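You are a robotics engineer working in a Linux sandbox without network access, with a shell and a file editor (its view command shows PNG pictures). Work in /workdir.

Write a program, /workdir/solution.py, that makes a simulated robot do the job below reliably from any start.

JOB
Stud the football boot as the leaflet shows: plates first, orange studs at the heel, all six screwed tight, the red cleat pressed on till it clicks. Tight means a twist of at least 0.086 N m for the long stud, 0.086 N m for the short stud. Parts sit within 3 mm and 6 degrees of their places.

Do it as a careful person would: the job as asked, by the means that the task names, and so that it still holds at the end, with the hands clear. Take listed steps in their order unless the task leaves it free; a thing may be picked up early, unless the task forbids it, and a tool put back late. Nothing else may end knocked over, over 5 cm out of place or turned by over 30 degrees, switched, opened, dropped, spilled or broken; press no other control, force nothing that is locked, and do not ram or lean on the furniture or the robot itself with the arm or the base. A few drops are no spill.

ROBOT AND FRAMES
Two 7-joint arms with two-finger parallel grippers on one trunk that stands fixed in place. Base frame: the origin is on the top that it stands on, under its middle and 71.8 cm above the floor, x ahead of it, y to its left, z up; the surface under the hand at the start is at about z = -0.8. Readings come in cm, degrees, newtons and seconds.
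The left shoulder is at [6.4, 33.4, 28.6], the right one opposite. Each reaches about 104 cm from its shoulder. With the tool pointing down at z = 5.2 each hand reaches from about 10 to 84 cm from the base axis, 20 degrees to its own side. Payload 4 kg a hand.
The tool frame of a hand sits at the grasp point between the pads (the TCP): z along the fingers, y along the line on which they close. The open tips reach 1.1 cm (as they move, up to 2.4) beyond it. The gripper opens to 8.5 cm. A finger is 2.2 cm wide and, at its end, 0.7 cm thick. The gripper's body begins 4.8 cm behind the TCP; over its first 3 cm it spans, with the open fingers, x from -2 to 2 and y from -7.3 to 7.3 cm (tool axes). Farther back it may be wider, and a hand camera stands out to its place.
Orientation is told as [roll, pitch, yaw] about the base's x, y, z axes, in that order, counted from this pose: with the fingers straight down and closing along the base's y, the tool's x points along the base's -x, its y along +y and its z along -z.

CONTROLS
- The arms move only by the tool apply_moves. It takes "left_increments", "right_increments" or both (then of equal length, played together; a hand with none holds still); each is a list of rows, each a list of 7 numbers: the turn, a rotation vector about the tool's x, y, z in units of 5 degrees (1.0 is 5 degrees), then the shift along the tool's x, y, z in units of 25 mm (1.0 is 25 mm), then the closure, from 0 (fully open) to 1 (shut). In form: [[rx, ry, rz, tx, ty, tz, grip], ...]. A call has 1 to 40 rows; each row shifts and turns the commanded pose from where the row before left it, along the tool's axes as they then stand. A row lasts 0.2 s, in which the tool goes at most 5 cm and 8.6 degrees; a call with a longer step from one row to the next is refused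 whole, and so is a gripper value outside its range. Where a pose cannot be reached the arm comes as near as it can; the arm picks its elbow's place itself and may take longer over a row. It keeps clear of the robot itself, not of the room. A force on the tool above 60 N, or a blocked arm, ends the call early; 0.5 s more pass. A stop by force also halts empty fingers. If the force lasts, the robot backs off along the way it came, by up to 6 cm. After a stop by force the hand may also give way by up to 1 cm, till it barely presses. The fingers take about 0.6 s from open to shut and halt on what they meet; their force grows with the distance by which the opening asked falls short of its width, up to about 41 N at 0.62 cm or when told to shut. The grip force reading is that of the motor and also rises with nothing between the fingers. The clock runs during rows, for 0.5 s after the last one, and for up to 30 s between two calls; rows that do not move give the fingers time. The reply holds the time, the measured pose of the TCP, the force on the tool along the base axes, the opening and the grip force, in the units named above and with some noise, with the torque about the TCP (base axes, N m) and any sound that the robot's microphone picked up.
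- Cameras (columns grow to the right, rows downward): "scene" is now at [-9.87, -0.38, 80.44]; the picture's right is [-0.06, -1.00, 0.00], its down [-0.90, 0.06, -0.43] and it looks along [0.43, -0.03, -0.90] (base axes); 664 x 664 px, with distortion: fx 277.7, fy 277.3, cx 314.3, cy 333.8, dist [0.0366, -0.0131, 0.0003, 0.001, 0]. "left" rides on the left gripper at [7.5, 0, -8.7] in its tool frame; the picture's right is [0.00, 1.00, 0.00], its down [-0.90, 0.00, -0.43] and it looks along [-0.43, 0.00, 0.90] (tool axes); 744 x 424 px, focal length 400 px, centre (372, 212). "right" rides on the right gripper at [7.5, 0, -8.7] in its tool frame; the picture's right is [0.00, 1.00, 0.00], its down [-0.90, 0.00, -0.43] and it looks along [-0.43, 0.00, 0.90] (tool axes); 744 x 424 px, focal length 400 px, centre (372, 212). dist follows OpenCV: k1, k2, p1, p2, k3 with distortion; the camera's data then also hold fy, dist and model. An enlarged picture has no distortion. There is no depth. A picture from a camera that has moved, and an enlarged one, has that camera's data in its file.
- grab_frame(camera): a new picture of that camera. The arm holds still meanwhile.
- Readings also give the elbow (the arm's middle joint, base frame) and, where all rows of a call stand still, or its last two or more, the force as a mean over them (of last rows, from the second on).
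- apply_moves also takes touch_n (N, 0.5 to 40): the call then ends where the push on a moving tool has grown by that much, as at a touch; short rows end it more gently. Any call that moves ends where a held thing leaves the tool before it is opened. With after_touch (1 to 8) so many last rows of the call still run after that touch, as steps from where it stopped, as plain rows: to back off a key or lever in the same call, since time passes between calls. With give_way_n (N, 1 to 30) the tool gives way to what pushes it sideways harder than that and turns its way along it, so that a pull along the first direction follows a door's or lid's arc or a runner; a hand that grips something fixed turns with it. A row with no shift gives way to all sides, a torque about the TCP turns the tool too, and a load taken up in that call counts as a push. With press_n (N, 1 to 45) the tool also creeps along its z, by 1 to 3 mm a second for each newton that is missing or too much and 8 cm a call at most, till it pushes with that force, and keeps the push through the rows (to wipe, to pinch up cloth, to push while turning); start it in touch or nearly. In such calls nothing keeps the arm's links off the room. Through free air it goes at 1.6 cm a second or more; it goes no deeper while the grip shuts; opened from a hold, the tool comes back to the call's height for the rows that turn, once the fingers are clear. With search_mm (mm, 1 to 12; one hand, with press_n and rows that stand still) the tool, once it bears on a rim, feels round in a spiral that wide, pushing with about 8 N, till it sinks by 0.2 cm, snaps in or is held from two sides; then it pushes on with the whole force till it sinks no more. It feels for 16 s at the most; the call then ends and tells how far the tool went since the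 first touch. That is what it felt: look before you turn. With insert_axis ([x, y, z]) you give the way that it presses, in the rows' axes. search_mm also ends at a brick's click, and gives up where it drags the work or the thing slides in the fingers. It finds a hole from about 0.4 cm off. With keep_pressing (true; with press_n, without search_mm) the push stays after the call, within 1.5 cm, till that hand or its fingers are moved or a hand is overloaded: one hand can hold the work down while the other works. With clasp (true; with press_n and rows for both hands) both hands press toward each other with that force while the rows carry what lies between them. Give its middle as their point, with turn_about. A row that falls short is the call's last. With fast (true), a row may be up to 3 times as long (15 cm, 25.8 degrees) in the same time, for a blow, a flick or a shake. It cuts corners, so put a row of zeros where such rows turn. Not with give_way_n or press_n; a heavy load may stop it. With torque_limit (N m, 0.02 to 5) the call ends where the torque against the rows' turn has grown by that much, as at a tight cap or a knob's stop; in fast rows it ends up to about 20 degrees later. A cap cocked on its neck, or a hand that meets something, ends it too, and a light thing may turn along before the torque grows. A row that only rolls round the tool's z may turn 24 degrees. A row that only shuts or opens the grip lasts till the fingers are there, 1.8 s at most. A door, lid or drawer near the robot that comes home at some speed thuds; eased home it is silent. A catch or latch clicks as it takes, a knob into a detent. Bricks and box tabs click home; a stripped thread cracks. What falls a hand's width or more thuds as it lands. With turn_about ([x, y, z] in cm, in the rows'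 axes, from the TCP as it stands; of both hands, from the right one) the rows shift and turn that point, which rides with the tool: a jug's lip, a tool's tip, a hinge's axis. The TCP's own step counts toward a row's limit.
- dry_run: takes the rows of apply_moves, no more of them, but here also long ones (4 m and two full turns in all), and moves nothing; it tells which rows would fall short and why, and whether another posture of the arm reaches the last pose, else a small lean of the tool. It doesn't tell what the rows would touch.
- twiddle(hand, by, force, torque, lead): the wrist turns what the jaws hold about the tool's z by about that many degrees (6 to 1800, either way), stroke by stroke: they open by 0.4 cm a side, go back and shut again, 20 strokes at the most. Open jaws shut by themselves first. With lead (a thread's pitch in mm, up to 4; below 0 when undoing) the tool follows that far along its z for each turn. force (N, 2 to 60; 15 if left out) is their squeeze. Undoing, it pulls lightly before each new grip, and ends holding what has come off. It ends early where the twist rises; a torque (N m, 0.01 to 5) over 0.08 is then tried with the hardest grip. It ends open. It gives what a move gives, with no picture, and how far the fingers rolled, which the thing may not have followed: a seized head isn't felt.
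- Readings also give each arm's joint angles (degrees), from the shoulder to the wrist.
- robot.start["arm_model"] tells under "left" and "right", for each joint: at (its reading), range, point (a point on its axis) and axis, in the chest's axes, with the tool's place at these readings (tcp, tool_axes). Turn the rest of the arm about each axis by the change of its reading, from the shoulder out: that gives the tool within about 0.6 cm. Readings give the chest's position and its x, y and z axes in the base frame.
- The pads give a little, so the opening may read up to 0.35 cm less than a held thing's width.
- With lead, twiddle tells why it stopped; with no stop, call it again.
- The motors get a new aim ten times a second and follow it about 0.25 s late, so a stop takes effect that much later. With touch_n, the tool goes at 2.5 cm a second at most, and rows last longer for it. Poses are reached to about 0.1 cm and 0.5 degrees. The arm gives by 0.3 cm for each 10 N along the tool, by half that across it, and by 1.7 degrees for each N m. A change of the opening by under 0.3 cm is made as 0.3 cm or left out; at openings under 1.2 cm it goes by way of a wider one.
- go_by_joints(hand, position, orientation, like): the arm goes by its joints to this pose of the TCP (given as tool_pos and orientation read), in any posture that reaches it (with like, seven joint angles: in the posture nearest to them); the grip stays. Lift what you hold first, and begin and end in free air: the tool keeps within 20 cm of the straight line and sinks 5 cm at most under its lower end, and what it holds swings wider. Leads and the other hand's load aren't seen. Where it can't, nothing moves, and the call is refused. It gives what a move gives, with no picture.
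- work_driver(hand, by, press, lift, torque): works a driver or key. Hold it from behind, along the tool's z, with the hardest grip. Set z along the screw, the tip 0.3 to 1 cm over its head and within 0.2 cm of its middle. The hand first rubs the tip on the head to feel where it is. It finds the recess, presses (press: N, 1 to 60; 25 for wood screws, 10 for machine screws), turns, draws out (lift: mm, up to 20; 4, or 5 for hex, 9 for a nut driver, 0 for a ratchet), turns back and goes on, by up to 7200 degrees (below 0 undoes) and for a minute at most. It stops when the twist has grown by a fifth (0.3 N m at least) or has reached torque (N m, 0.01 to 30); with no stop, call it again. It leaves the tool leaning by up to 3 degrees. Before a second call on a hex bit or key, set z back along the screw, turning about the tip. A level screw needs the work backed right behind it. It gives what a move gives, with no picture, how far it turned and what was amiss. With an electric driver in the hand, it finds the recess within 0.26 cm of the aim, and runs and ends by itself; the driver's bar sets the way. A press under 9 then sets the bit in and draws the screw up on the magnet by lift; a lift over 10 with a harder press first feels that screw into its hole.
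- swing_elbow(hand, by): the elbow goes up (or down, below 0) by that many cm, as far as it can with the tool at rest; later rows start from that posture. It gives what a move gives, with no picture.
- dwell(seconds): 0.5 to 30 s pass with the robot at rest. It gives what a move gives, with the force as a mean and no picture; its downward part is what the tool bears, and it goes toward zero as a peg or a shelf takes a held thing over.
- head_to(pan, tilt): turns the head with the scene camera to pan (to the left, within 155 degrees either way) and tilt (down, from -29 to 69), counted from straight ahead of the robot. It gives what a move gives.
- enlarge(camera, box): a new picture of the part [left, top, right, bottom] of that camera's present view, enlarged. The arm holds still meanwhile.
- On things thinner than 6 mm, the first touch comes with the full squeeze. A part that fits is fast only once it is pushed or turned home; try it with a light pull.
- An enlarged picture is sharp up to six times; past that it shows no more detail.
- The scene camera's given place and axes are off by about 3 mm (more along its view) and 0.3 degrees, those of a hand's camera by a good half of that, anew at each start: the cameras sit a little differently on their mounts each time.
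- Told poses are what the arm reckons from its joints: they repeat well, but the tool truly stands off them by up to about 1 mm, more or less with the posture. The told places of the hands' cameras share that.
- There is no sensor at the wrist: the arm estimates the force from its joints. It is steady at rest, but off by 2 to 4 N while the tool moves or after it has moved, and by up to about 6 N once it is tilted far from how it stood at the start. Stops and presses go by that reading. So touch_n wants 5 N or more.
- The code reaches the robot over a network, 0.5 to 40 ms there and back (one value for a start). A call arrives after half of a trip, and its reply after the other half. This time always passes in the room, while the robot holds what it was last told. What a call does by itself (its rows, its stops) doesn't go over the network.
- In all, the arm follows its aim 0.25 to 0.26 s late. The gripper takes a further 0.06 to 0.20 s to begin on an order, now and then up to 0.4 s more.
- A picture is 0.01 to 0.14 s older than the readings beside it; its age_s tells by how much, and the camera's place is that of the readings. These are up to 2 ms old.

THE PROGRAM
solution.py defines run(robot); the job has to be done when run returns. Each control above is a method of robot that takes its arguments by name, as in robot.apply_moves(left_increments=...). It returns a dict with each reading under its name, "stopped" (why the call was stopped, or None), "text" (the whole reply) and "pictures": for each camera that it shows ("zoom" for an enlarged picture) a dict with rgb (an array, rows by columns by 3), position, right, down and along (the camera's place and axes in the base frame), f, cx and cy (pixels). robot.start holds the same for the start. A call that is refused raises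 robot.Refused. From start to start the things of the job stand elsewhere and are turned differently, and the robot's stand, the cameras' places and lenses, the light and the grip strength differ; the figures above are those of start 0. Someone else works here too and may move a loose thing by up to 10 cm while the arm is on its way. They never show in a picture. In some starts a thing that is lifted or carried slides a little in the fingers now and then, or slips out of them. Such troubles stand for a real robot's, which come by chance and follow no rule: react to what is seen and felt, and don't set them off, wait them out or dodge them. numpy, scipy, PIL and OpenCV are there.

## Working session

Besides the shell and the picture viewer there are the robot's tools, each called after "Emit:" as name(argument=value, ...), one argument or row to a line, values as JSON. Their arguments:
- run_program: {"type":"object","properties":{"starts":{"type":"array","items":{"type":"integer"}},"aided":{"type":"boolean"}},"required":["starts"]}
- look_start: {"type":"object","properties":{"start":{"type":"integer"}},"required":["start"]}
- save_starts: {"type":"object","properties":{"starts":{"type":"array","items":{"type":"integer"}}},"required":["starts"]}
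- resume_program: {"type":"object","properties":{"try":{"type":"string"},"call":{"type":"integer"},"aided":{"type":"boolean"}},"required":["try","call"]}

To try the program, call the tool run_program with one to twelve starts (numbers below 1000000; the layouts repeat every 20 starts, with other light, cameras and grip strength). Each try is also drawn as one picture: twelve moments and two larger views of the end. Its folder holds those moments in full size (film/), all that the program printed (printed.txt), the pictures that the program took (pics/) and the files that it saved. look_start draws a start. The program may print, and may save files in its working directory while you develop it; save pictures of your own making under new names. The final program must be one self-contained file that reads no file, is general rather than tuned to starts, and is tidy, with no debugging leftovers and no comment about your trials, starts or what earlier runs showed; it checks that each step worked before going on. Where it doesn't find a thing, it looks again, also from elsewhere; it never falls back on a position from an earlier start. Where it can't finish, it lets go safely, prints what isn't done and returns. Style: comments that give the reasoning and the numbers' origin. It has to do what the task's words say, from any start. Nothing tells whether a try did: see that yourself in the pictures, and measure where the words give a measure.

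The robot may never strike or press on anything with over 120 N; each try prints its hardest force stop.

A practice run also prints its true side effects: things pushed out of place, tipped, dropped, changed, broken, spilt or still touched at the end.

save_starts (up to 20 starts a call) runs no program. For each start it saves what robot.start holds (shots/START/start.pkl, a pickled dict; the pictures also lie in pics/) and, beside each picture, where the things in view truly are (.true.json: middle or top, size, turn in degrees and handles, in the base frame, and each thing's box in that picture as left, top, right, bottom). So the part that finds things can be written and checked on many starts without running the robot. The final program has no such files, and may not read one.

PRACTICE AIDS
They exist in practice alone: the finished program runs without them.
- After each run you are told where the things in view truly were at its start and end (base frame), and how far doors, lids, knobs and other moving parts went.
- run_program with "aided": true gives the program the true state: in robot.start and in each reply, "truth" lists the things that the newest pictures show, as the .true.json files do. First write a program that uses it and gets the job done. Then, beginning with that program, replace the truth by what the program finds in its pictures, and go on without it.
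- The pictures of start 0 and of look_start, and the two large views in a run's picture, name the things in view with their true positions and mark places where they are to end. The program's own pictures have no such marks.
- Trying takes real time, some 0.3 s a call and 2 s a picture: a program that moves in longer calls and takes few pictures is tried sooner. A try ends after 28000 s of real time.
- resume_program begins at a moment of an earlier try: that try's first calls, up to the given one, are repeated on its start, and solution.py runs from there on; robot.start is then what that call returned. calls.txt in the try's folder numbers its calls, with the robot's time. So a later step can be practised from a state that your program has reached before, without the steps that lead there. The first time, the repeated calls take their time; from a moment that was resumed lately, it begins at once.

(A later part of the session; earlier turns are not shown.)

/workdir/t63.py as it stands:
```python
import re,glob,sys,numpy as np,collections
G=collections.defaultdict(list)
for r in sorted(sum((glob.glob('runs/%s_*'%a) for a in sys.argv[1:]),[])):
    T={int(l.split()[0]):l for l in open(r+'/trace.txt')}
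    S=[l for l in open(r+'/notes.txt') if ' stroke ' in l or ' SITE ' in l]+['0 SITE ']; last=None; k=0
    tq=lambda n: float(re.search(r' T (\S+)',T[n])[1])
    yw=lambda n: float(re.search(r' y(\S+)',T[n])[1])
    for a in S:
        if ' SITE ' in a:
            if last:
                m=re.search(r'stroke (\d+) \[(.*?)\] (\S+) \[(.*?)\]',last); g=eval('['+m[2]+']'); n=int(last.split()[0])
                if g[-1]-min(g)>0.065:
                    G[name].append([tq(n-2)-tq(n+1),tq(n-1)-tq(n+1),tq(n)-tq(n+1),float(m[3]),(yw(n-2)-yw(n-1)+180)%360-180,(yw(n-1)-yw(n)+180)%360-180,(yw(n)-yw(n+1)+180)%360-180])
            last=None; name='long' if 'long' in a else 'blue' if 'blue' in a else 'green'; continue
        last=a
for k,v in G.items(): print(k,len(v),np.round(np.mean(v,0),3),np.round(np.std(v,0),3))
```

Emit:
run_program(
  starts=[400,401,402,403,404,405,406,407,408,410,411,412],
  aided=true,
)

```text
start 400: the program ran to its end; ended at 2308 s after 1312 calls; force stops 0; side effects: none; picture: runs/045_start400/film.png
truly, at the start (base frame, cm): football boot middle [24.5, 0.4, 7.9], turned -93.0 degrees; black stud plate middle [27.9, 19.8, 2.4], turned -85.0 degrees; blue stud plate middle [32.1, 28.2, 2.4], turned -85.0 degrees; green stud plate middle [22.2, 27.3, 2.4], turned -85.0 degrees; long stud middle [31.8, -38.3, 0.8], turned -147.0 degrees; long stud middle [39.3, -16.7, 1.6], turned 30.0 degrees; short stud middle [29.5, -23.5, 1.4], turned 149.0 degrees; short stud middle [38.2, -29.5, 1.4], turned -85.0 degrees; short stud middle [25.2, -18.6, 1.4], turned -85.0 degrees; short stud middle [33.1, -22.3, 1.4], turned -43.0 degrees; centre cleat middle [38.9, -25.7, 1.4], turned 40.0 degrees; football boot leaflet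 middle [55.2, -23.8, 13.1], turned -85.0 degrees; boot stud board middle [31.7, -24.1, 0.2], turned -85.0 degrees; right insole middle [61.6, 17.4, 0.4], turned 11.0 degrees; left insole middle [61.1, 18.3, 0.0], turned 13.0 degrees; sticker middle [37.0, 4.0, -0.2], turned -75.0 degrees
truly, at the end (base frame, cm): football boot middle [24.3, -0.2, 7.9], turned -93.0 degrees; black stud plate middle [24.8, 8.5, 15.4], turned -93.0 degrees; blue stud plate middle [24.1, -3.4, 15.4], turned -93.0 degrees; green stud plate middle [23.8, -9.1, 15.4], turned -93.0 degrees; long stud middle [26.7, 8.4, 16.2], turned -153.0 degrees; long stud middle [22.8, 8.6, 16.2], turned -83.0 degrees; short stud middle [26.8, -3.6, 16.0], turned 108.0 degrees; short stud middle [21.7, -8.9, 16.0], turned -118.0 degrees; short stud middle [25.9, -9.1, 16.0], turned -85.0 degrees; short stud middle [21.4, -3.3, 16.0], turned -81.0 degrees; centre cleat middle [24.4, 1.0, 15.6], turned -36.0 degrees; lamp head middle [65.0, 46.0, 34.2], turned to 0.1 degrees (shut 0.0, open 30.0); lamp switch middle [69.8, 48.6, 41.5], turned to 60.0 degrees (shut 0.0, open 60.0)
truly, parts that move: lamp head turns from 0 (shut) to 30 (open) degrees: 0.1 at the start, 0.1 to 0.1 on the way, 0.1 at the end; lamp switch turns from 0 (shut) to 60 (open) degrees: 60 at the start, 60 to 60 on the way, 60 at the end; right desk drawer slides from 0 (shut) to 260 (open) mm: 0 at the start, 0 to 0 on the way, 0 at the end; left desk drawer slides from 0 (shut) to 260 (open) mm: 0 at the start, 0 to 0 on the way, 0 at the end
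clock 2308.3 real 3555 cpu 78

start 401: the program ran to its end; ended at 2400 s after 1340 calls; force stops 0; side effects: none; picture: runs/045_start401/film.png
truly, at the start (base frame, cm): football boot middle [23.5, 3.1, 7.5], turned -85.0 degrees; black stud plate middle [26.3, 21.7, 2.0], turned -88.0 degrees; blue stud plate middle [31.1, 29.9, 2.0], turned -88.0 degrees; green stud plate middle [21.1, 29.5, 2.0], turned -88.0 degrees; long stud middle [27.6, -34.8, 0.5], turned -16.0 degrees; long stud middle [34.1, -14.6, 1.3], turned -85.0 degrees; short stud middle [23.0, -18.9, 1.0], turned -18.0 degrees; short stud middle [38.5, -31.7, 0.3], turned 170.0 degrees; short stud middle [25.4, -13.6, 1.0], turned 153.0 degrees; short stud middle [28.6, -21.1, 1.0], turned -85.0 degrees; centre cleat middle [33.5, -23.3, 1.1], turned -170.0 degrees; football boot leaflet middle [51.6, -24.3, 12.7], turned -88.0 degrees; sticker middle [34.0, 7.0, -0.5], turned -76.0 degrees; right insole middle [58.7, 20.3, 0.1], turned 11.0 degrees; left insole middle [58.1, 21.1, -0.3], turned 13.0 degrees; boot stud board middle [28.6, -21.1, -0.1], turned -85.0 degrees
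truly, at the end (base frame, cm): football boot middle [23.5, 1.8, 7.5], turned -87.0 degrees; black stud plate middle [23.1, 10.5, 15.0], turned -87.0 degrees; blue stud plate middle [23.8, -1.4, 15.0], turned -87.0 degrees; green stud plate middle [24.1, -7.1, 15.0], turned -87.0 degrees; long stud middle [25.0, 10.7, 15.8], turned -36.0 degrees; long stud middle [21.1, 10.5, 15.8], turned -125.0 degrees; short stud middle [26.4, -1.2, 15.6], turned -63.0 degrees; short stud middle [26.1, -6.9, 15.6], turned 31.0 degrees; short stud middle [21.9, -7.1, 15.6], turned 158.0 degrees; short stud middle [21.0, -1.5, 15.6], turned -122.0 degrees; centre cleat middle [23.4, 3.0, 15.3], turned 175.0 degrees; lamp head middle [62.1, 48.9, 33.8], turned to 0.1 degrees (shut 0.0, open 30.0); lamp switch middle [67.0, 51.4, 41.1], turned to 60.0 degrees (shut 0.0, open 60.0)
truly, parts that move: lamp head turns from 0 (shut) to 30 (open) degrees: 0.1 at the start, 0.1 to 0.1 on the way, 0.1 at the end; lamp switch turns from 0 (shut) to 60 (open) degrees: 60 at the start, 60 to 60 on the way, 60 at the end; right desk drawer slides from 0 (shut) to 260 (open) mm: 0 at the start, 0 to 0 on the way, 0 at the end; left desk drawer slides from 0 (shut) to 260 (open) mm: 0 at the start, 0 to 0 on the way, 0 at the end
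clock 2399.9 real 3610 cpu 88

start 402: the program ran to its end; ended at 2584 s after 1401 calls; force stops 0; side effects: none; picture: runs/045_start402/film.png
truly, at the start (base frame, cm): football boot middle [27.5, 6.1, 7.8], turned -103.0 degrees; black stud plate middle [33.0, 24.8, 2.3], turned -97.0 degrees; blue stud plate middle [38.9, 32.1, 2.3], turned -97.0 degrees; green stud plate middle [29.0, 33.3, 2.3], turned -97.0 degrees; long stud middle [19.0, -30.8, 0.7], turned -142.0 degrees; long stud middle [32.9, -12.9, 1.5], turned -61.0 degrees; short stud middle [22.8, -20.7, 1.3], turned -175.0 degrees; short stud middle [35.2, -28.4, 1.3], turned 54.0 degrees; short stud middle [24.0, -16.3, 1.3], turned -22.0 degrees; short stud middle [29.9, -20.0, 1.3], turned 40.0 degrees; centre cleat middle [33.7, -19.6, 1.3], turned -97.0 degrees; sticker middle [38.7, 7.4, -0.2], turned -87.0 degrees; football boot leaflet middle [50.3, -21.7, 13.0], turned -99.0 degrees; boot stud board middle [27.7, -18.9, 0.1], turned -97.0 degrees; yellow toothbrush middle [56.6, 25.6, 0.5], turned -10.0 degrees; right insole middle [65.6, 15.4, 0.4], turned -1.0 degrees
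truly, at the end (base frame, cm): football boot middle [26.9, 4.8, 7.8], turned -105.0 degrees; black stud plate middle [29.2, 13.2, 15.3], turned -106.0 degrees; blue stud plate middle [26.1, 1.6, 15.3], turned -105.0 degrees; green stud plate middle [24.6, -3.8, 15.3], turned -105.0 degrees; long stud middle [31.1, 12.8, 16.1], turned -176.0 degrees; long stud middle [27.3, 13.8, 16.1], turned -87.0 degrees; short stud middle [22.6, -3.2, 15.9], turned 115.0 degrees; short stud middle [26.6, -4.3, 15.9], turned -49.0 degrees; short stud middle [28.7, 1.0, 15.9], turned -94.0 degrees; short stud middle [23.5, 2.4, 15.9], turned -24.0 degrees; centre cleat middle [27.2, 5.9, 15.5], turned -129.0 degrees
truly, parts that move: right desk drawer slides from 0 (shut) to 260 (open) mm: 0 at the start, 0 to 0 on the way, 0 at the end; lamp head turns from 0 (shut) to 30 (open) degrees: 0.1 at the start, 0.1 to 0.1 on the way, 0.1 at the end; left desk drawer slides from 0 (shut) to 260 (open) mm: 0 at the start, 0 to 0 on the way, 0 at the end
T:  cannot get at red cleat;T:  cannot get at red cleat;T: red cleat did not go on;clock 2584.1 real 3746 cpu 126

start 403: the program ran to its end; ended at 2580 s after 1440 calls; force stops 0; side effects: none; picture: runs/045_start403/film.png
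truly, at the start (base frame, cm): football boot middle [20.4, 4.6, 7.5], turned -92.0 degrees; black stud plate middle [23.4, 22.9, 2.0], turned -88.0 degrees; blue stud plate middle [28.2, 31.0, 2.0], turned -88.0 degrees; green stud plate middle [18.2, 30.7, 2.0], turned -88.0 degrees; long stud middle [21.6, -30.5, 1.2], turned 52.0 degrees; long stud middle [30.6, -14.9, 1.2], turned -88.0 degrees; short stud middle [23.2, -25.3, 1.0], turned 136.0 degrees; short stud middle [30.3, -30.2, 1.0], turned -159.0 degrees; short stud middle [21.5, -14.7, 1.0], turned -14.0 degrees; short stud middle [26.1, -20.2, 1.0], turned -146.0 degrees; centre cleat middle [33.8, -20.5, 1.0], turned -77.0 degrees; football boot leaflet middle [47.4, -18.1, 12.7], turned -90.0 degrees; sticker middle [31.6, 6.6, -0.6], turned -79.0 degrees; right insole middle [57.0, 18.6, 0.0], turned 8.0 degrees; left insole middle [56.5, 19.5, -0.4], turned 10.0 degrees; boot stud board middle [24.8, -21.1, -0.2], turned -88.0 degrees
truly, at the end (base frame, cm): football boot middle [19.8, 2.9, 7.5], turned -94.0 degrees; black stud plate middle [20.3, 11.6, 15.0], turned -94.0 degrees; blue stud plate middle [19.5, -0.3, 15.0], turned -95.0 degrees; green stud plate middle [19.2, -6.0, 15.0], turned -94.0 degrees; long stud middle [22.3, 11.6, 15.8], turned -170.0 degrees; long stud middle [18.4, 11.8, 15.8], turned -123.0 degrees; short stud middle [22.2, -0.5, 15.6], turned 92.0 degrees; short stud middle [21.2, -6.0, 15.6], turned 124.0 degrees; short stud middle [17.1, -5.7, 15.6], turned -29.0 degrees; short stud middle [16.8, -0.1, 15.6], turned 109.0 degrees; centre cleat middle [19.8, 4.1, 15.2], turned -167.0 degrees; lamp head middle [61.9, 47.0, 33.8], turned to 0.1 degrees (shut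 0.0, open 30.0); lamp switch middle [67.0, 49.3, 41.1], turned to 60.0 degrees (shut 0.0, open 60.0)
truly, parts that move: lamp head turns from 0 (shut) to 30 (open) degrees: 0.1 at the start, 0.1 to 0.1 on the way, 0.1 at the end; lamp switch turns from 0 (shut) to 60 (open) degrees: 60 at the start, 60 to 60 on the way, 60 at the end; left desk drawer slides from 0 (shut) to 260 (open) mm: 0 at the start, 0 to 0 on the way, 0 at the end; right desk drawer slides from 0 (shut) to 260 (open) mm: 0 at the start, 0 to 0 on the way, 0 at the end
T: green  has slipped in ;T: long stud has slipped in ;clock 2580.2 real 3646 cpu 111

start 404: the program ran to its end; ended at 2536 s after 1423 calls; force stops 0; side effects: none; picture: runs/045_start404/film.png
truly, at the start (base frame, cm): football boot middle [27.2, 3.9, 7.1], turned -96.0 degrees; black stud plate middle [34.1, 21.8, 1.6], turned -96.0 degrees; blue stud plate middle [40.0, 29.2, 1.6], turned -96.0 degrees; green stud plate middle [30.0, 30.3, 1.6], turned -96.0 degrees; long stud middle [25.9, -32.2, 0.0], turned 112.0 degrees; long stud middle [36.4, -15.8, 0.8], turned -13.0 degrees; short stud middle [21.9, -19.6, 0.6], turned -96.0 degrees; short stud middle [38.4, -26.1, -0.1], turned -87.0 degrees; short stud middle [22.5, -13.6, 0.6], turned -96.0 degrees; short stud middle [27.9, -20.2, 0.6], turned -96.0 degrees; centre cleat middle [37.4, -20.5, 0.6], turned 160.0 degrees; football boot leaflet middle [50.2, -23.3, 12.3], turned -96.0 degrees; boot stud board middle [27.9, -20.2, -0.6], turned -96.0 degrees; sticker middle [38.5, 6.3, -0.9], turned -87.0 degrees; stud plate board middle [34.6, 25.8, 0.0], turned -96.0 degrees
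truly, at the end (base frame, cm): football boot middle [26.5, 2.1, 7.1], turned -98.0 degrees; black stud plate middle [27.8, 10.7, 14.6], turned -98.0 degrees; blue stud plate middle [26.1, -1.1, 14.6], turned -98.0 degrees; green stud plate middle [25.3, -6.7, 14.6], turned -98.0 degrees; long stud middle [29.7, 10.6, 15.4], turned 101.0 degrees; long stud middle [25.9, 11.1, 15.4], turned -86.0 degrees; short stud middle [28.7, -1.4, 15.2], turned -140.0 degrees; short stud middle [27.3, -6.9, 15.2], turned -120.0 degrees; short stud middle [23.2, -6.3, 15.2], turned -107.0 degrees; short stud middle [23.4, -0.6, 15.2], turned -143.0 degrees; centre cleat middle [26.7, 3.3, 14.8], turned 68.0 degrees
truly, parts that move: right desk drawer slides from 0 (shut) to 260 (open) mm: 0 at the start, 0 to 0 on the way, 0 at the end; lamp head turns from 0 (shut) to 30 (open) degrees: 0.1 at the start, 0.1 to 0.1 on the way, 0.1 at the end; left desk drawer slides from 0 (shut) to 260 (open) mm: 0 at the start, 0 to 0 on the way, 0 at the end
T: long stud did not go on;clock 2535.7 real 3772 cpu 98

start 405: the program ran to its end; ended at 2503 s after 1398 calls; force stops 0; side effects: none; picture: runs/045_start405/film.png
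truly, at the start (base frame, cm): football boot middle [29.6, 4.4, 7.6], turned -100.0 degrees; black stud plate middle [33.7, 23.1, 2.1], turned -94.0 degrees; blue stud plate middle [39.3, 30.7, 2.1], turned -94.0 degrees; green stud plate middle [29.3, 31.5, 2.1], turned -94.0 degrees; long stud middle [28.2, -27.8, 1.3], turned 171.0 degrees; long stud middle [42.7, -19.4, 0.4], turned -93.0 degrees; short stud middle [22.7, -23.9, 1.1], turned -79.0 degrees; short stud middle [37.7, -28.8, 1.1], turned 119.0 degrees; short stud middle [24.9, -14.3, 1.1], turned -94.0 degrees; short stud middle [31.6, -26.1, 1.1], turned 93.0 degrees; centre cleat middle [40.1, -23.7, 1.1], turned -36.0 degrees; football boot leaflet middle [53.2, -21.9, 12.8], turned -94.0 degrees; sticker middle [40.2, 6.1, -0.4], turned -85.0 degrees; boot stud board middle [30.4, -20.8, -0.1], turned -94.0 degrees; stud plate board middle [34.0, 27.1, 0.5], turned -94.0 degrees; yellow toothbrush middle [57.9, 26.4, 0.3], turned 1.0 degrees
truly, at the end (base frame, cm): football boot middle [28.8, 3.3, 7.6], turned -101.0 degrees; black stud plate middle [30.5, 11.8, 15.1], turned -101.0 degrees; blue stud plate middle [28.3, 0.2, 15.1], turned -101.0 degrees; green stud plate middle [27.2, -5.4, 15.1], turned -99.0 degrees; long stud middle [28.6, 12.3, 15.9], turned 112.0 degrees; long stud middle [32.4, 11.6, 15.9], turned -48.0 degrees; short stud middle [30.9, -0.4, 15.7], turned -137.0 degrees; short stud middle [29.2, -5.8, 15.7], turned -3.0 degrees; short stud middle [25.1, -5.0, 15.7], turned 22.0 degrees; short stud middle [25.6, 0.7, 15.7], turned 49.0 degrees; centre cleat middle [29.1, 4.5, 15.4], turned -137.0 degrees
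truly, parts that move: right desk drawer slides from 0 (shut) to 260 (open) mm: 0 at the start, 0 to 0 on the way, 0 at the end; lamp head turns from 0 (shut) to 30 (open) degrees: 0.1 at the start, 0.1 to 0.1 on the way, 0.1 at the end; left desk drawer slides from 0 (shut) to 260 (open) mm: 0 at the start, 0 to 0 on the way, 0 at the end
clock 2503.3 real 3934 cpu 92

start 406: the program ran to its end; ended at 2448 s after 1385 calls; force stops 0; side effects: none; picture: runs/045_start406/film.png
truly, at the start (base frame, cm): football boot middle [26.5, 1.2, 7.3], turned -85.0 degrees; black stud plate middle [27.0, 20.0, 1.7], turned -79.0 degrees; blue stud plate middle [30.4, 28.7, 1.7], turned -79.0 degrees; green stud plate middle [20.6, 26.9, 1.7], turned -79.0 degrees; long stud middle [31.1, -38.5, 0.2], turned 141.0 degrees; long stud middle [43.1, -18.0, 0.0], turned 85.0 degrees; short stud middle [25.5, -23.2, 0.7], turned -83.0 degrees; short stud middle [37.0, -26.0, 0.7], turned 43.0 degrees; short stud middle [29.4, -18.8, 0.7], turned -7.0 degrees; short stud middle [32.1, -24.6, 0.7], turned 77.0 degrees; centre cleat middle [37.4, -21.8, 0.8], turned -83.0 degrees; football boot leaflet middle [54.5, -20.0, 12.4], turned -82.0 degrees; sticker middle [36.0, 5.7, -0.8], turned -74.0 degrees; boot stud board middle [31.5, -22.5, -0.4], turned -83.0 degrees; right insole middle [60.3, 19.8, -0.2], turned 13.0 degrees; left insole middle [59.7, 20.6, -0.6], turned 15.0 degrees
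truly, at the end (base frame, cm): football boot middle [26.4, 0.0, 7.3], turned -86.0 degrees; black stud plate middle [25.8, 8.7, 14.7], turned -86.0 degrees; blue stud plate middle [26.5, -3.2, 14.7], turned -86.0 degrees; green stud plate middle [27.0, -8.8, 14.7], turned -86.0 degrees; long stud middle [27.7, 9.0, 15.6], turned 148.0 degrees; long stud middle [23.8, 8.7, 15.6], turned 97.0 degrees; short stud middle [29.1, -8.6, 15.3], turned -144.0 degrees; short stud middle [24.9, -8.9, 15.3], turned -7.0 degrees; short stud middle [29.3, -3.0, 15.3], turned 7.0 degrees; short stud middle [23.9, -3.3, 15.3], turned 71.0 degrees; centre cleat middle [26.3, 1.2, 15.0], turned -153.0 degrees; lamp head middle [62.8, 48.5, 33.5], turned to 0.1 degrees (shut 0.0, open 30.0); lamp switch middle [67.6, 51.2, 40.9], turned to 60.0 degrees (shut 0.0, open 60.0)
truly, parts that move: lamp head turns from 0 (shut) to 30 (open) degrees: 0.1 at the start, 0.1 to 0.1 on the way, 0.1 at the end; lamp switch turns from 0 (shut) to 60 (open) degrees: 60 at the start, 60 to 60 on the way, 60 at the end; right desk drawer slides from 0 (shut) to 260 (open) mm: 0 at the start, 0 to 0 on the way, 0 at the end; left desk drawer slides from 0 (shut) to 260 (open) mm: 0 at the start, 0 to 0 on the way, 0 at the end
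clock 2448.3 real 3933 cpu 93

start 407: the program ran to its end; ended at 2339 s after 1317 calls; force stops 0; side effects: none; picture: runs/045_start407/film.png
truly, at the start (base frame, cm): football boot middle [30.0, 2.0, 7.2], turned -91.0 degrees; black stud plate middle [32.1, 20.2, 1.6], turned -92.0 degrees; blue stud plate middle [37.3, 28.0, 1.6], turned -92.0 degrees; green stud plate middle [27.3, 28.3, 1.6], turned -92.0 degrees; long stud middle [23.9, -27.5, 0.9], turned -137.0 degrees; long stud middle [40.9, -16.9, 0.9], turned 121.0 degrees; short stud middle [25.4, -23.0, 0.6], turned -91.0 degrees; short stud middle [37.2, -29.2, 0.6], turned -91.0 degrees; short stud middle [28.5, -19.1, 0.6], turned -91.0 degrees; short stud middle [31.4, -23.1, 0.6], turned -91.0 degrees; centre cleat middle [37.0, -20.8, 0.7], turned 149.0 degrees; football boot leaflet middle [53.5, -18.6, 12.3], turned -90.0 degrees; sticker middle [39.6, 4.2, -0.9], turned -82.0 degrees; right insole middle [65.5, 15.0, -0.3], turned 5.0 degrees; left insole middle [65.0, 15.9, -0.7], turned 7.0 degrees; boot stud board middle [31.4, -23.1, -0.5], turned -91.0 degrees
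truly, at the end (base frame, cm): football boot middle [29.6, 0.7, 7.2], turned -92.0 degrees; black stud plate middle [30.0, 9.4, 14.6], turned -92.0 degrees; blue stud plate middle [29.6, -2.6, 14.6], turned -92.0 degrees; green stud plate middle [29.4, -8.2, 14.6], turned -92.0 degrees; long stud middle [28.0, 9.5, 15.5], turned -169.0 degrees; long stud middle [31.9, 9.4, 15.5], turned 4.0 degrees; short stud middle [27.3, -8.1, 15.2], turned -144.0 degrees; short stud middle [31.5, -8.2, 15.2], turned -149.0 degrees; short stud middle [32.2, -2.6, 15.2], turned -108.0 degrees; short stud middle [26.8, -2.5, 15.2], turned -85.0 degrees; centre cleat middle [29.7, 1.9, 14.9], turned 106.0 degrees; lamp head middle [71.8, 43.1, 33.4], turned to 0.1 degrees (shut 0.0, open 30.0)
truly, parts that move: lamp head turns from 0 (shut) to 30 (open) degrees: 0.1 at the start, 0.1 to 0.1 on the way, 0.1 at the end; left desk drawer slides from 0 (shut) to 260 (open) mm: 0 at the start, 0 to 0 on the way, 0 at the end; right desk drawer slides from 0 (shut) to 260 (open) mm: 0 at the start, 0 to 0 on the way, 0 at the end; lamp switch turns from 0 (shut) to 60 (open) degrees: 60 at the start, 60 to 60 on the way, 60 at the end
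clock 2338.8 real 3729 cpu 78

start 408: the program ran to its end; ended at 2505 s after 1409 calls; force stops 0; side effects: none; picture: runs/045_start408/film.png
truly, at the start (base frame, cm): football boot middle [24.3, 8.0, 7.9], turned -84.0 degrees; black stud plate middle [28.4, 27.1, 2.3], turned -87.0 degrees; blue stud plate middle [32.9, 35.4, 2.3], turned -87.0 degrees; green stud plate middle [22.9, 34.8, 2.3], turned -87.0 degrees; long stud middle [23.7, -33.9, 0.8], turned -159.0 degrees; long stud middle [34.6, -10.0, 1.6], turned -87.0 degrees; short stud middle [23.0, -16.6, 1.3], turned -87.0 degrees; short stud middle [38.0, -26.6, 0.6], turned 37.0 degrees; short stud middle [24.1, -11.4, 1.3], turned 50.0 degrees; short stud middle [29.9, -19.4, 1.3], turned -82.0 degrees; centre cleat middle [34.9, -15.9, 1.4], turned -87.0 degrees; football boot leaflet middle [50.7, -14.9, 13.0], turned -87.0 degrees; sticker middle [35.1, 11.6, -0.2], turned -77.0 degrees; boot stud board middle [28.9, -16.3, 0.2], turned -87.0 degrees; stud plate board middle [28.1, 31.1, 0.8], turned -87.0 degrees
truly, at the end (base frame, cm): football boot middle [24.0, 6.2, 7.9], turned -85.0 degrees; black stud plate middle [23.2, 14.9, 15.3], turned -85.0 degrees; blue stud plate middle [24.3, 3.0, 15.3], turned -85.0 degrees; green stud plate middle [24.8, -2.6, 15.3], turned -84.0 degrees; long stud middle [25.2, 15.1, 16.2], turned -160.0 degrees; long stud middle [21.3, 14.8, 16.2], turned -148.0 degrees; short stud middle [27.0, 3.2, 15.9], turned -124.0 degrees; short stud middle [26.8, -2.4, 15.9], turned -8.0 degrees; short stud middle [22.7, -2.8, 15.9], turned 177.0 degrees; short stud middle [21.6, 2.8, 15.9], turned -118.0 degrees; centre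 cleat middle [23.9, 7.4, 15.6], turned -154.0 degrees; lamp head middle [64.3, 52.7, 34.1], turned to 0.1 degrees (shut 0.0, open 30.0); lamp switch middle [69.3, 55.2, 41.5], turned to 60.0 degrees (shut 0.0, open 60.0)
truly, parts that move: lamp head turns from 0 (shut) to 30 (open) degrees: 0.1 at the start, 0.1 to 0.1 on the way, 0.1 at the end; lamp switch turns from 0 (shut) to 60 (open) degrees: 60 at the start, 60 to 60 on the way, 60 at the end; left desk drawer slides from 0 (shut) to 260 (open) mm: 0 at the start, 0 to 0 on the way, 0 at the end; right desk drawer slides from 0 (shut) to 260 (open) mm: 0 at the start, 0 to 0 on the way, 0 at the end
T: green  has slipped in ;clock 2505.3 real 3718 cpu 102

start 410: the program ran to its end; ended at 2700 s after 1514 calls; force stops 0; side effects: none; picture: runs/045_start410/film.png
truly, at the start (base frame, cm): football boot middle [24.0, -3.9, 7.9], turned -86.0 degrees; black stud plate middle [25.3, 14.9, 2.3], turned -86.0 degrees; blue stud plate middle [29.8, 23.3, 2.3], turned -86.0 degrees; green stud plate middle [19.8, 22.6, 2.3], turned -86.0 degrees; long stud middle [25.2, -37.7, 1.6], turned 149.0 degrees; long stud middle [37.6, -24.4, 1.6], turned -151.0 degrees; short stud middle [22.2, -29.4, 1.3], turned -86.0 degrees; short stud middle [35.4, -33.4, 1.3], turned 153.0 degrees; short stud middle [20.9, -21.6, 1.3], turned 29.0 degrees; short stud middle [27.1, -30.2, 1.3], turned -175.0 degrees; centre cleat middle [37.1, -28.9, 1.4], turned 169.0 degrees; right insole middle [59.0, 11.8, 0.4], turned 10.0 degrees; left insole middle [58.5, 12.7, 0.0], turned 12.0 degrees; football boot leaflet middle [51.1, -31.6, 13.0], turned -86.0 degrees; insole ball middle [67.9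, 13.6, 0.4], turned to -0.0 degrees (shut -50.0, open 65.0); insole ball middle [67.4, 14.4, 0.0], turned to -0.0 degrees (shut -50.0, open 65.0)
truly, at the end (base frame, cm): football boot middle [23.8, -4.4, 7.9], turned -87.0 degrees; black stud plate middle [23.4, 4.4, 15.3], turned -87.0 degrees; blue stud plate middle [23.9, -7.5, 15.3], turned -87.0 degrees; green stud plate middle [24.3, -13.2, 15.3], turned -88.0 degrees; long stud middle [21.4, 4.3, 16.2], turned 91.0 degrees; long stud middle [25.3, 4.5, 16.2], turned 51.0 degrees; short stud middle [26.3, -13.1, 15.9], turned 23.0 degrees; short stud middle [21.3, -7.7, 15.9], turned -158.0 degrees; short stud middle [22.1, -13.3, 15.9], turned 51.0 degrees; short stud middle [26.7, -7.5, 15.9], turned 116.0 degrees; centre cleat middle [23.7, -3.2, 15.6], turned 88.0 degrees; lamp head middle [63.0, 40.3, 34.1], turned to 0.1 degrees (shut 0.0, open 30.0); lamp switch middle [68.0, 42.8, 41.5], turned to 60.0 degrees (shut 0.0, open 60.0)
truly, parts that move: insole ball turns from -50 (shut) to 65 (open) degrees: -0 at the start, -0 to -0 on the way, -0 at the end; insole ball turns from -50 (shut) to 65 (open) degrees: -0 at the start, -0 to -0 on the way, -0 at the end; lamp head turns from 0 (shut) to 30 (open) degrees: 0.1 at the start, 0.1 to 0.1 on the way, 0.1 at the end; lamp switch turns from 0 (shut) to 60 (open) degrees: 60 at the start, 60 to 60 on the way, 60 at the end; left desk drawer slides from 0 (shut) to 260 (open) mm: 0 at the start, 0 to 0 on the way, 0 at the end; right desk drawer slides from 0 (shut) to 260 (open) mm: 0 at the start, 0 to 0 on the way, 0 at the end
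T: long stud has slipped in ;T: short stud has slipped in ;T: short stud did not go on;T: short stud has slipped in ;T: short stud is no longer ;clock 2700.4 real 3978 cpu 110

start 411: the program ran to its end; ended at 2566 s after 1414 calls; force stops 0; side effects: none; picture: runs/045_start411/film.png
truly, at the start (base frame, cm): football boot middle [26.0, 7.2, 7.5], turned -97.0 degrees; black stud plate middle [29.4, 26.5, 1.9], turned -92.0 degrees; blue stud plate middle [34.6, 34.4, 1.9], turned -92.0 degrees; green stud plate middle [24.6, 34.6, 1.9], turned -92.0 degrees; long stud middle [19.4, -30.8, 0.2], turned -74.0 degrees; long stud middle [39.9, -10.5, 0.2], turned -88.0 degrees; short stud middle [22.2, -17.3, 0.9], turned -92.0 degrees; short stud middle [36.5, -22.6, 0.9], turned -48.0 degrees; short stud middle [21.4, -13.8, 0.9], turned 16.0 degrees; short stud middle [28.4, -20.6, 0.9], turned 168.0 degrees; centre cleat middle [33.1, -16.3, 1.0], turned 87.0 degrees; football boot leaflet middle [51.2, -17.2, 12.7], turned -93.0 degrees; sticker middle [36.6, 9.8, -0.6], turned -82.0 degrees; yellow toothbrush middle [51.4, 30.1, 0.2], turned -6.0 degrees; right insole middle [62.7, 20.3, 0.0], turned 5.0 degrees; left insole middle [62.2, 21.2, -0.4], turned 7.0 degrees
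truly, at the end (base frame, cm): football boot middle [25.3, 5.9, 7.5], turned -98.0 degrees; black stud plate middle [26.5, 14.5, 14.9], turned -99.0 degrees; blue stud plate middle [24.8, 2.6, 14.9], turned -98.0 degrees; green stud plate middle [24.2, -2.9, 14.9], turned -97.0 degrees; long stud middle [28.5, 14.3, 15.8], turned 1.0 degrees; long stud middle [24.6, 14.9, 15.8], turned 0.0 degrees; short stud middle [27.6, 2.3, 15.5], turned 2.0 degrees; short stud middle [26.2, -3.1, 15.5], turned -127.0 degrees; short stud middle [22.0, -2.6, 15.5], turned -19.0 degrees; short stud middle [22.2, 3.1, 15.5], turned 111.0 degrees; centre cleat middle [25.5, 7.1, 15.2], turned 46.0 degrees; lamp head middle [69.2, 48.4, 33.7], turned to 0.1 degrees (shut 0.0, open 30.0); lamp switch middle [74.3, 50.4, 41.1], turned to 60.0 degrees (shut 0.0, open 60.0)
truly, parts that move: lamp head turns from 0 (shut) to 30 (open) degrees: 0.1 at the start, 0.1 to 0.1 on the way, 0.1 at the end; lamp switch turns from 0 (shut) to 60 (open) degrees: 60 at the start, 60 to 60 on the way, 60 at the end; left desk drawer slides from 0 (shut) to 260 (open) mm: 0 at the start, 0 to 0 on the way, 0 at the end; right desk drawer slides from 0 (shut) to 260 (open) mm: 0 at the start, 0 to 0 on the way, 0 at the end
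clock 2565.8 real 3730 cpu 124

start 412: the program ran to its end; ended at 2491 s after 1401 calls; force stops 0; side effects: none; picture: runs/045_start412/film.png
truly, at the start (base frame, cm): football boot middle [29.4, 0.3, 7.7], turned -97.0 degrees; black stud plate middle [33.8, 19.3, 2.2], turned -96.0 degrees; blue stud plate middle [39.6, 26.7, 2.2], turned -96.0 degrees; green stud plate middle [29.7, 27.8, 2.2], turned -96.0 degrees; long stud middle [26.6, -31.4, 1.5], turned 104.0 degrees; long stud middle [35.8, -21.3, 1.5], turned -119.0 degrees; short stud middle [26.2, -23.3, 1.2], turned -100.0 degrees; short stud middle [39.3, -35.3, 0.5], turned -101.0 degrees; short stud middle [23.7, -17.8, 1.2], turned -96.0 degrees; short stud middle [31.3, -25.0, 1.2], turned -177.0 degrees; centre cleat middle [34.4, -30.4, 1.3], turned 103.0 degrees; football boot leaflet middle [51.7, -26.4, 12.9], turned -96.0 degrees; right insole middle [66.5, 10.4, 0.3], turned 0.0 degrees; left insole middle [66.1, 11.4, -0.1], turned 2.0 degrees; yellow toothbrush middle [55.4, 20.7, 0.4], turned -14.0 degrees; insole ball middle [75.5, 10.6, 0.3], turned to -0.0 degrees (shut -50.0, open 65.0)
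truly, at the end (base frame, cm): football boot middle [29.0, -0.8, 7.7], turned -98.0 degrees; black stud plate middle [30.3, 7.8, 15.2], turned -98.0 degrees; blue stud plate middle [28.5, -4.0, 15.2], turned -98.0 degrees; green stud plate middle [27.8, -9.6, 15.2], turned -99.0 degrees; long stud middle [32.2, 7.6, 16.1], turned 68.0 degrees; long stud middle [28.3, 8.2, 16.1], turned -168.0 degrees; short stud middle [31.2, -4.4, 15.8], turned -135.0 degrees; short stud middle [29.8, -9.8, 15.8], turned 28.0 degrees; short stud middle [25.7, -9.2, 15.8], turned -152.0 degrees; short stud middle [25.9, -3.6, 15.8], turned 139.0 degrees; centre cleat middle [29.2, 0.4, 15.5], turned 61.0 degrees
truly, parts that move: insole ball turns from -50 (shut) to 65 (open) degrees: -0 at the start, -0 to -0 on the way, -0 at the end; lamp head turns from 0 (shut) to 30 (open) degrees: 0.1 at the start, 0.1 to 0.1 on the way, 0.1 at the end; left desk drawer slides from 0 (shut) to 260 (open) mm: 0 at the start, 0 to 0 on the way, 0 at the end; right desk drawer slides from 0 (shut) to 260 (open) mm: 0 at the start, 0 to 0 on the way, 0 at the end
T:  missed short stud;clock 2490.8 real 3635 cpu 99
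```

```bash
cd /workdir && cat > t66.py <<'E'
import re,glob,sys,numpy as np
for r in sorted(sum((glob.glob('runs/%s_*'%a) for a in sys.argv[1:]),[])):
    S=[l for l in open(r+'/notes.txt') if ' stroke ' in l or ' SITE ' in l]+['0 SITE ']; rows=[]; res=[]
    for a in S:
        if ' SITE ' in a:
            if rows:
                tot=rows[0][0]
                for p,q in zip(rows,rows[1:]):
                    cmd=q[0]-p[0]; d=(p[1]-q[1]-cmd+180)%360-180+cmd; tot+=d
                g=rows[-1][2]
                res.append('%d/%d %s'%(tot,rows[-1][0],''.join(str(int(round((x-1.6)/0.033))) for x in g[-6:])))
            rows=[]; continue
        m=re.search(r'stroke (\d+) \[(.*?)\] (\S+) \[(.*?)\].* (\[.*?\]) y(\S+)',a)
        rows.append((int(m[1]),float(m[6]),eval('['+m[2]+']')))
    print(r[5:],' | '.join(res))
E
python t66.py 045; python t63.py 045; grep -h "height" runs/045_*/notes.txt | awk '{print $NF}' | sort -n | sed -n '1p;$p'; grep -h TEXT runs/045_*/notes.txt | cut -d' ' -f3- | cut -c1-110 | sed 's/[0-9.]\+/N/g' | sort | uniq -c | sort -rn | head -20
```

```text
045_start400 2212/2205 11224 | 2175/2182 224 | 2170/2205 64125 | 2177/2194 2124 | 2179/2303 2225 | 2183/2266 22225
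045_start401 2174/2216 665236 | 2178/2205 22225 | 2177/2205 22225 | 2180/2194 2235 | 2183/2206 2235 | 2204/2254 2236
045_start402 2163/2160 111124 | 2167/2160 444245 | 2182/2182 245 | 2173/2205 65225 | 2193/2230 14 | 2195/2218 22245
045_start403 2163/2160 111124 | 2168/2160 222224 | 2235/2239 222445 | 2177/2216 652246 | 2189/2303 2225 | 2191/2290 245
045_start404 2165/2160 222224 | 2170/2194 2224 | 2179/2216 566425 | 2179/2216 652245 | 2203/2290 245 | 2202/2254 2245
045_start405 2179/2194 2245 | 2166/2160 222224 | 2194/2205 22245 | 2176/2205 22224 | 2197/2290 225 | 2235/2363 22225
045_start406 2179/2205 11224 | 2174/2194 1124 | 2170/2194 1225 | 2182/2216 652245 | 2198/2290 225 | 2194/2290 225
045_start407 2172/2194 1124 | 2191/2205 12225 | 2172/2205 11124 | 2177/2194 2246 | 2196/2290 245 | 2196/2290 225
045_start408 2180/2194 2245 | 2185/2194 2224 | 2172/2205 54225 | 2178/2205 22224 | 2195/2290 245 | 2201/2242 225
045_start410 2184/2216 542245 | 2175/2205 52225 | 2174/2194 2224 | 2165/2194 4225 | 2182/2218 42224 | 2184/2254 2225
045_start411 2172/2182 456 | 2176/2216 665245 | 2181/2194 2246 | 2172/2205 66425 | 2201/2242 225 | 2185/2218 44456
045_start412 2165/2205 54246 | 2173/2182 225 | 2172/2205 12225 | 2179/2205 22124 | 2190/2242 245 | 2199/2290 225
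long 24 [ 0.091  0.204  0.22  25.854  8.292  5.417  0.   ] [0.108 0.115 0.077 2.51  2.131 2.431 0.   ]
blue 24 [ 0.089  0.148  0.136 26.067  7.708  4.708  0.083] [0.164 0.105 0.085 4.02  2.371 1.881 0.276]
green 24 [ 0.088  0.12   0.177 27.533  8.083  5.667  0.167] [0.128 0.114 0.109 3.42  2.629 1.7   0.373]
-0.24
0.08
     84 TEXT ['right hand out of reach, approached as far as the arm can: row N']
     20 TEXT ['right hand out of reach, approached as far as the arm can: row N (row N: joint N at its end (N is at th
     15 TEXT ['left hand out of reach, approached as far as the arm can: row N']
     12 TEXT ['heard: snap']
      7 TEXT ['right hand out of reach, approached as far as the arm can: row N (row N: joint N at its end (N is at 
      7 TEXT ['left hand out of reach, approached as far as the arm can: row N (row N: joint N at its end (N is at the
      4 TEXT ['heard: thud', 'stopped in row N (right hand): the held thing left the tool; the commanded pose is now t
      1 TEXT ['stopped in row N (left hand): the held thing left the tool; the commanded pose is now the measured one'
      1 TEXT ['left hand out of reach, approached as far as the arm can: row N (row N: joint N at its end (N is at t
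      1 TEXT ['heard: thud', 'stopped in row N (right hand): the held thing left the tool; the commanded pose is now 
      1 TEXT ['heard: thud', 'stopped in row N (left hand): the held thing left the tool; the commanded pose is now th
```

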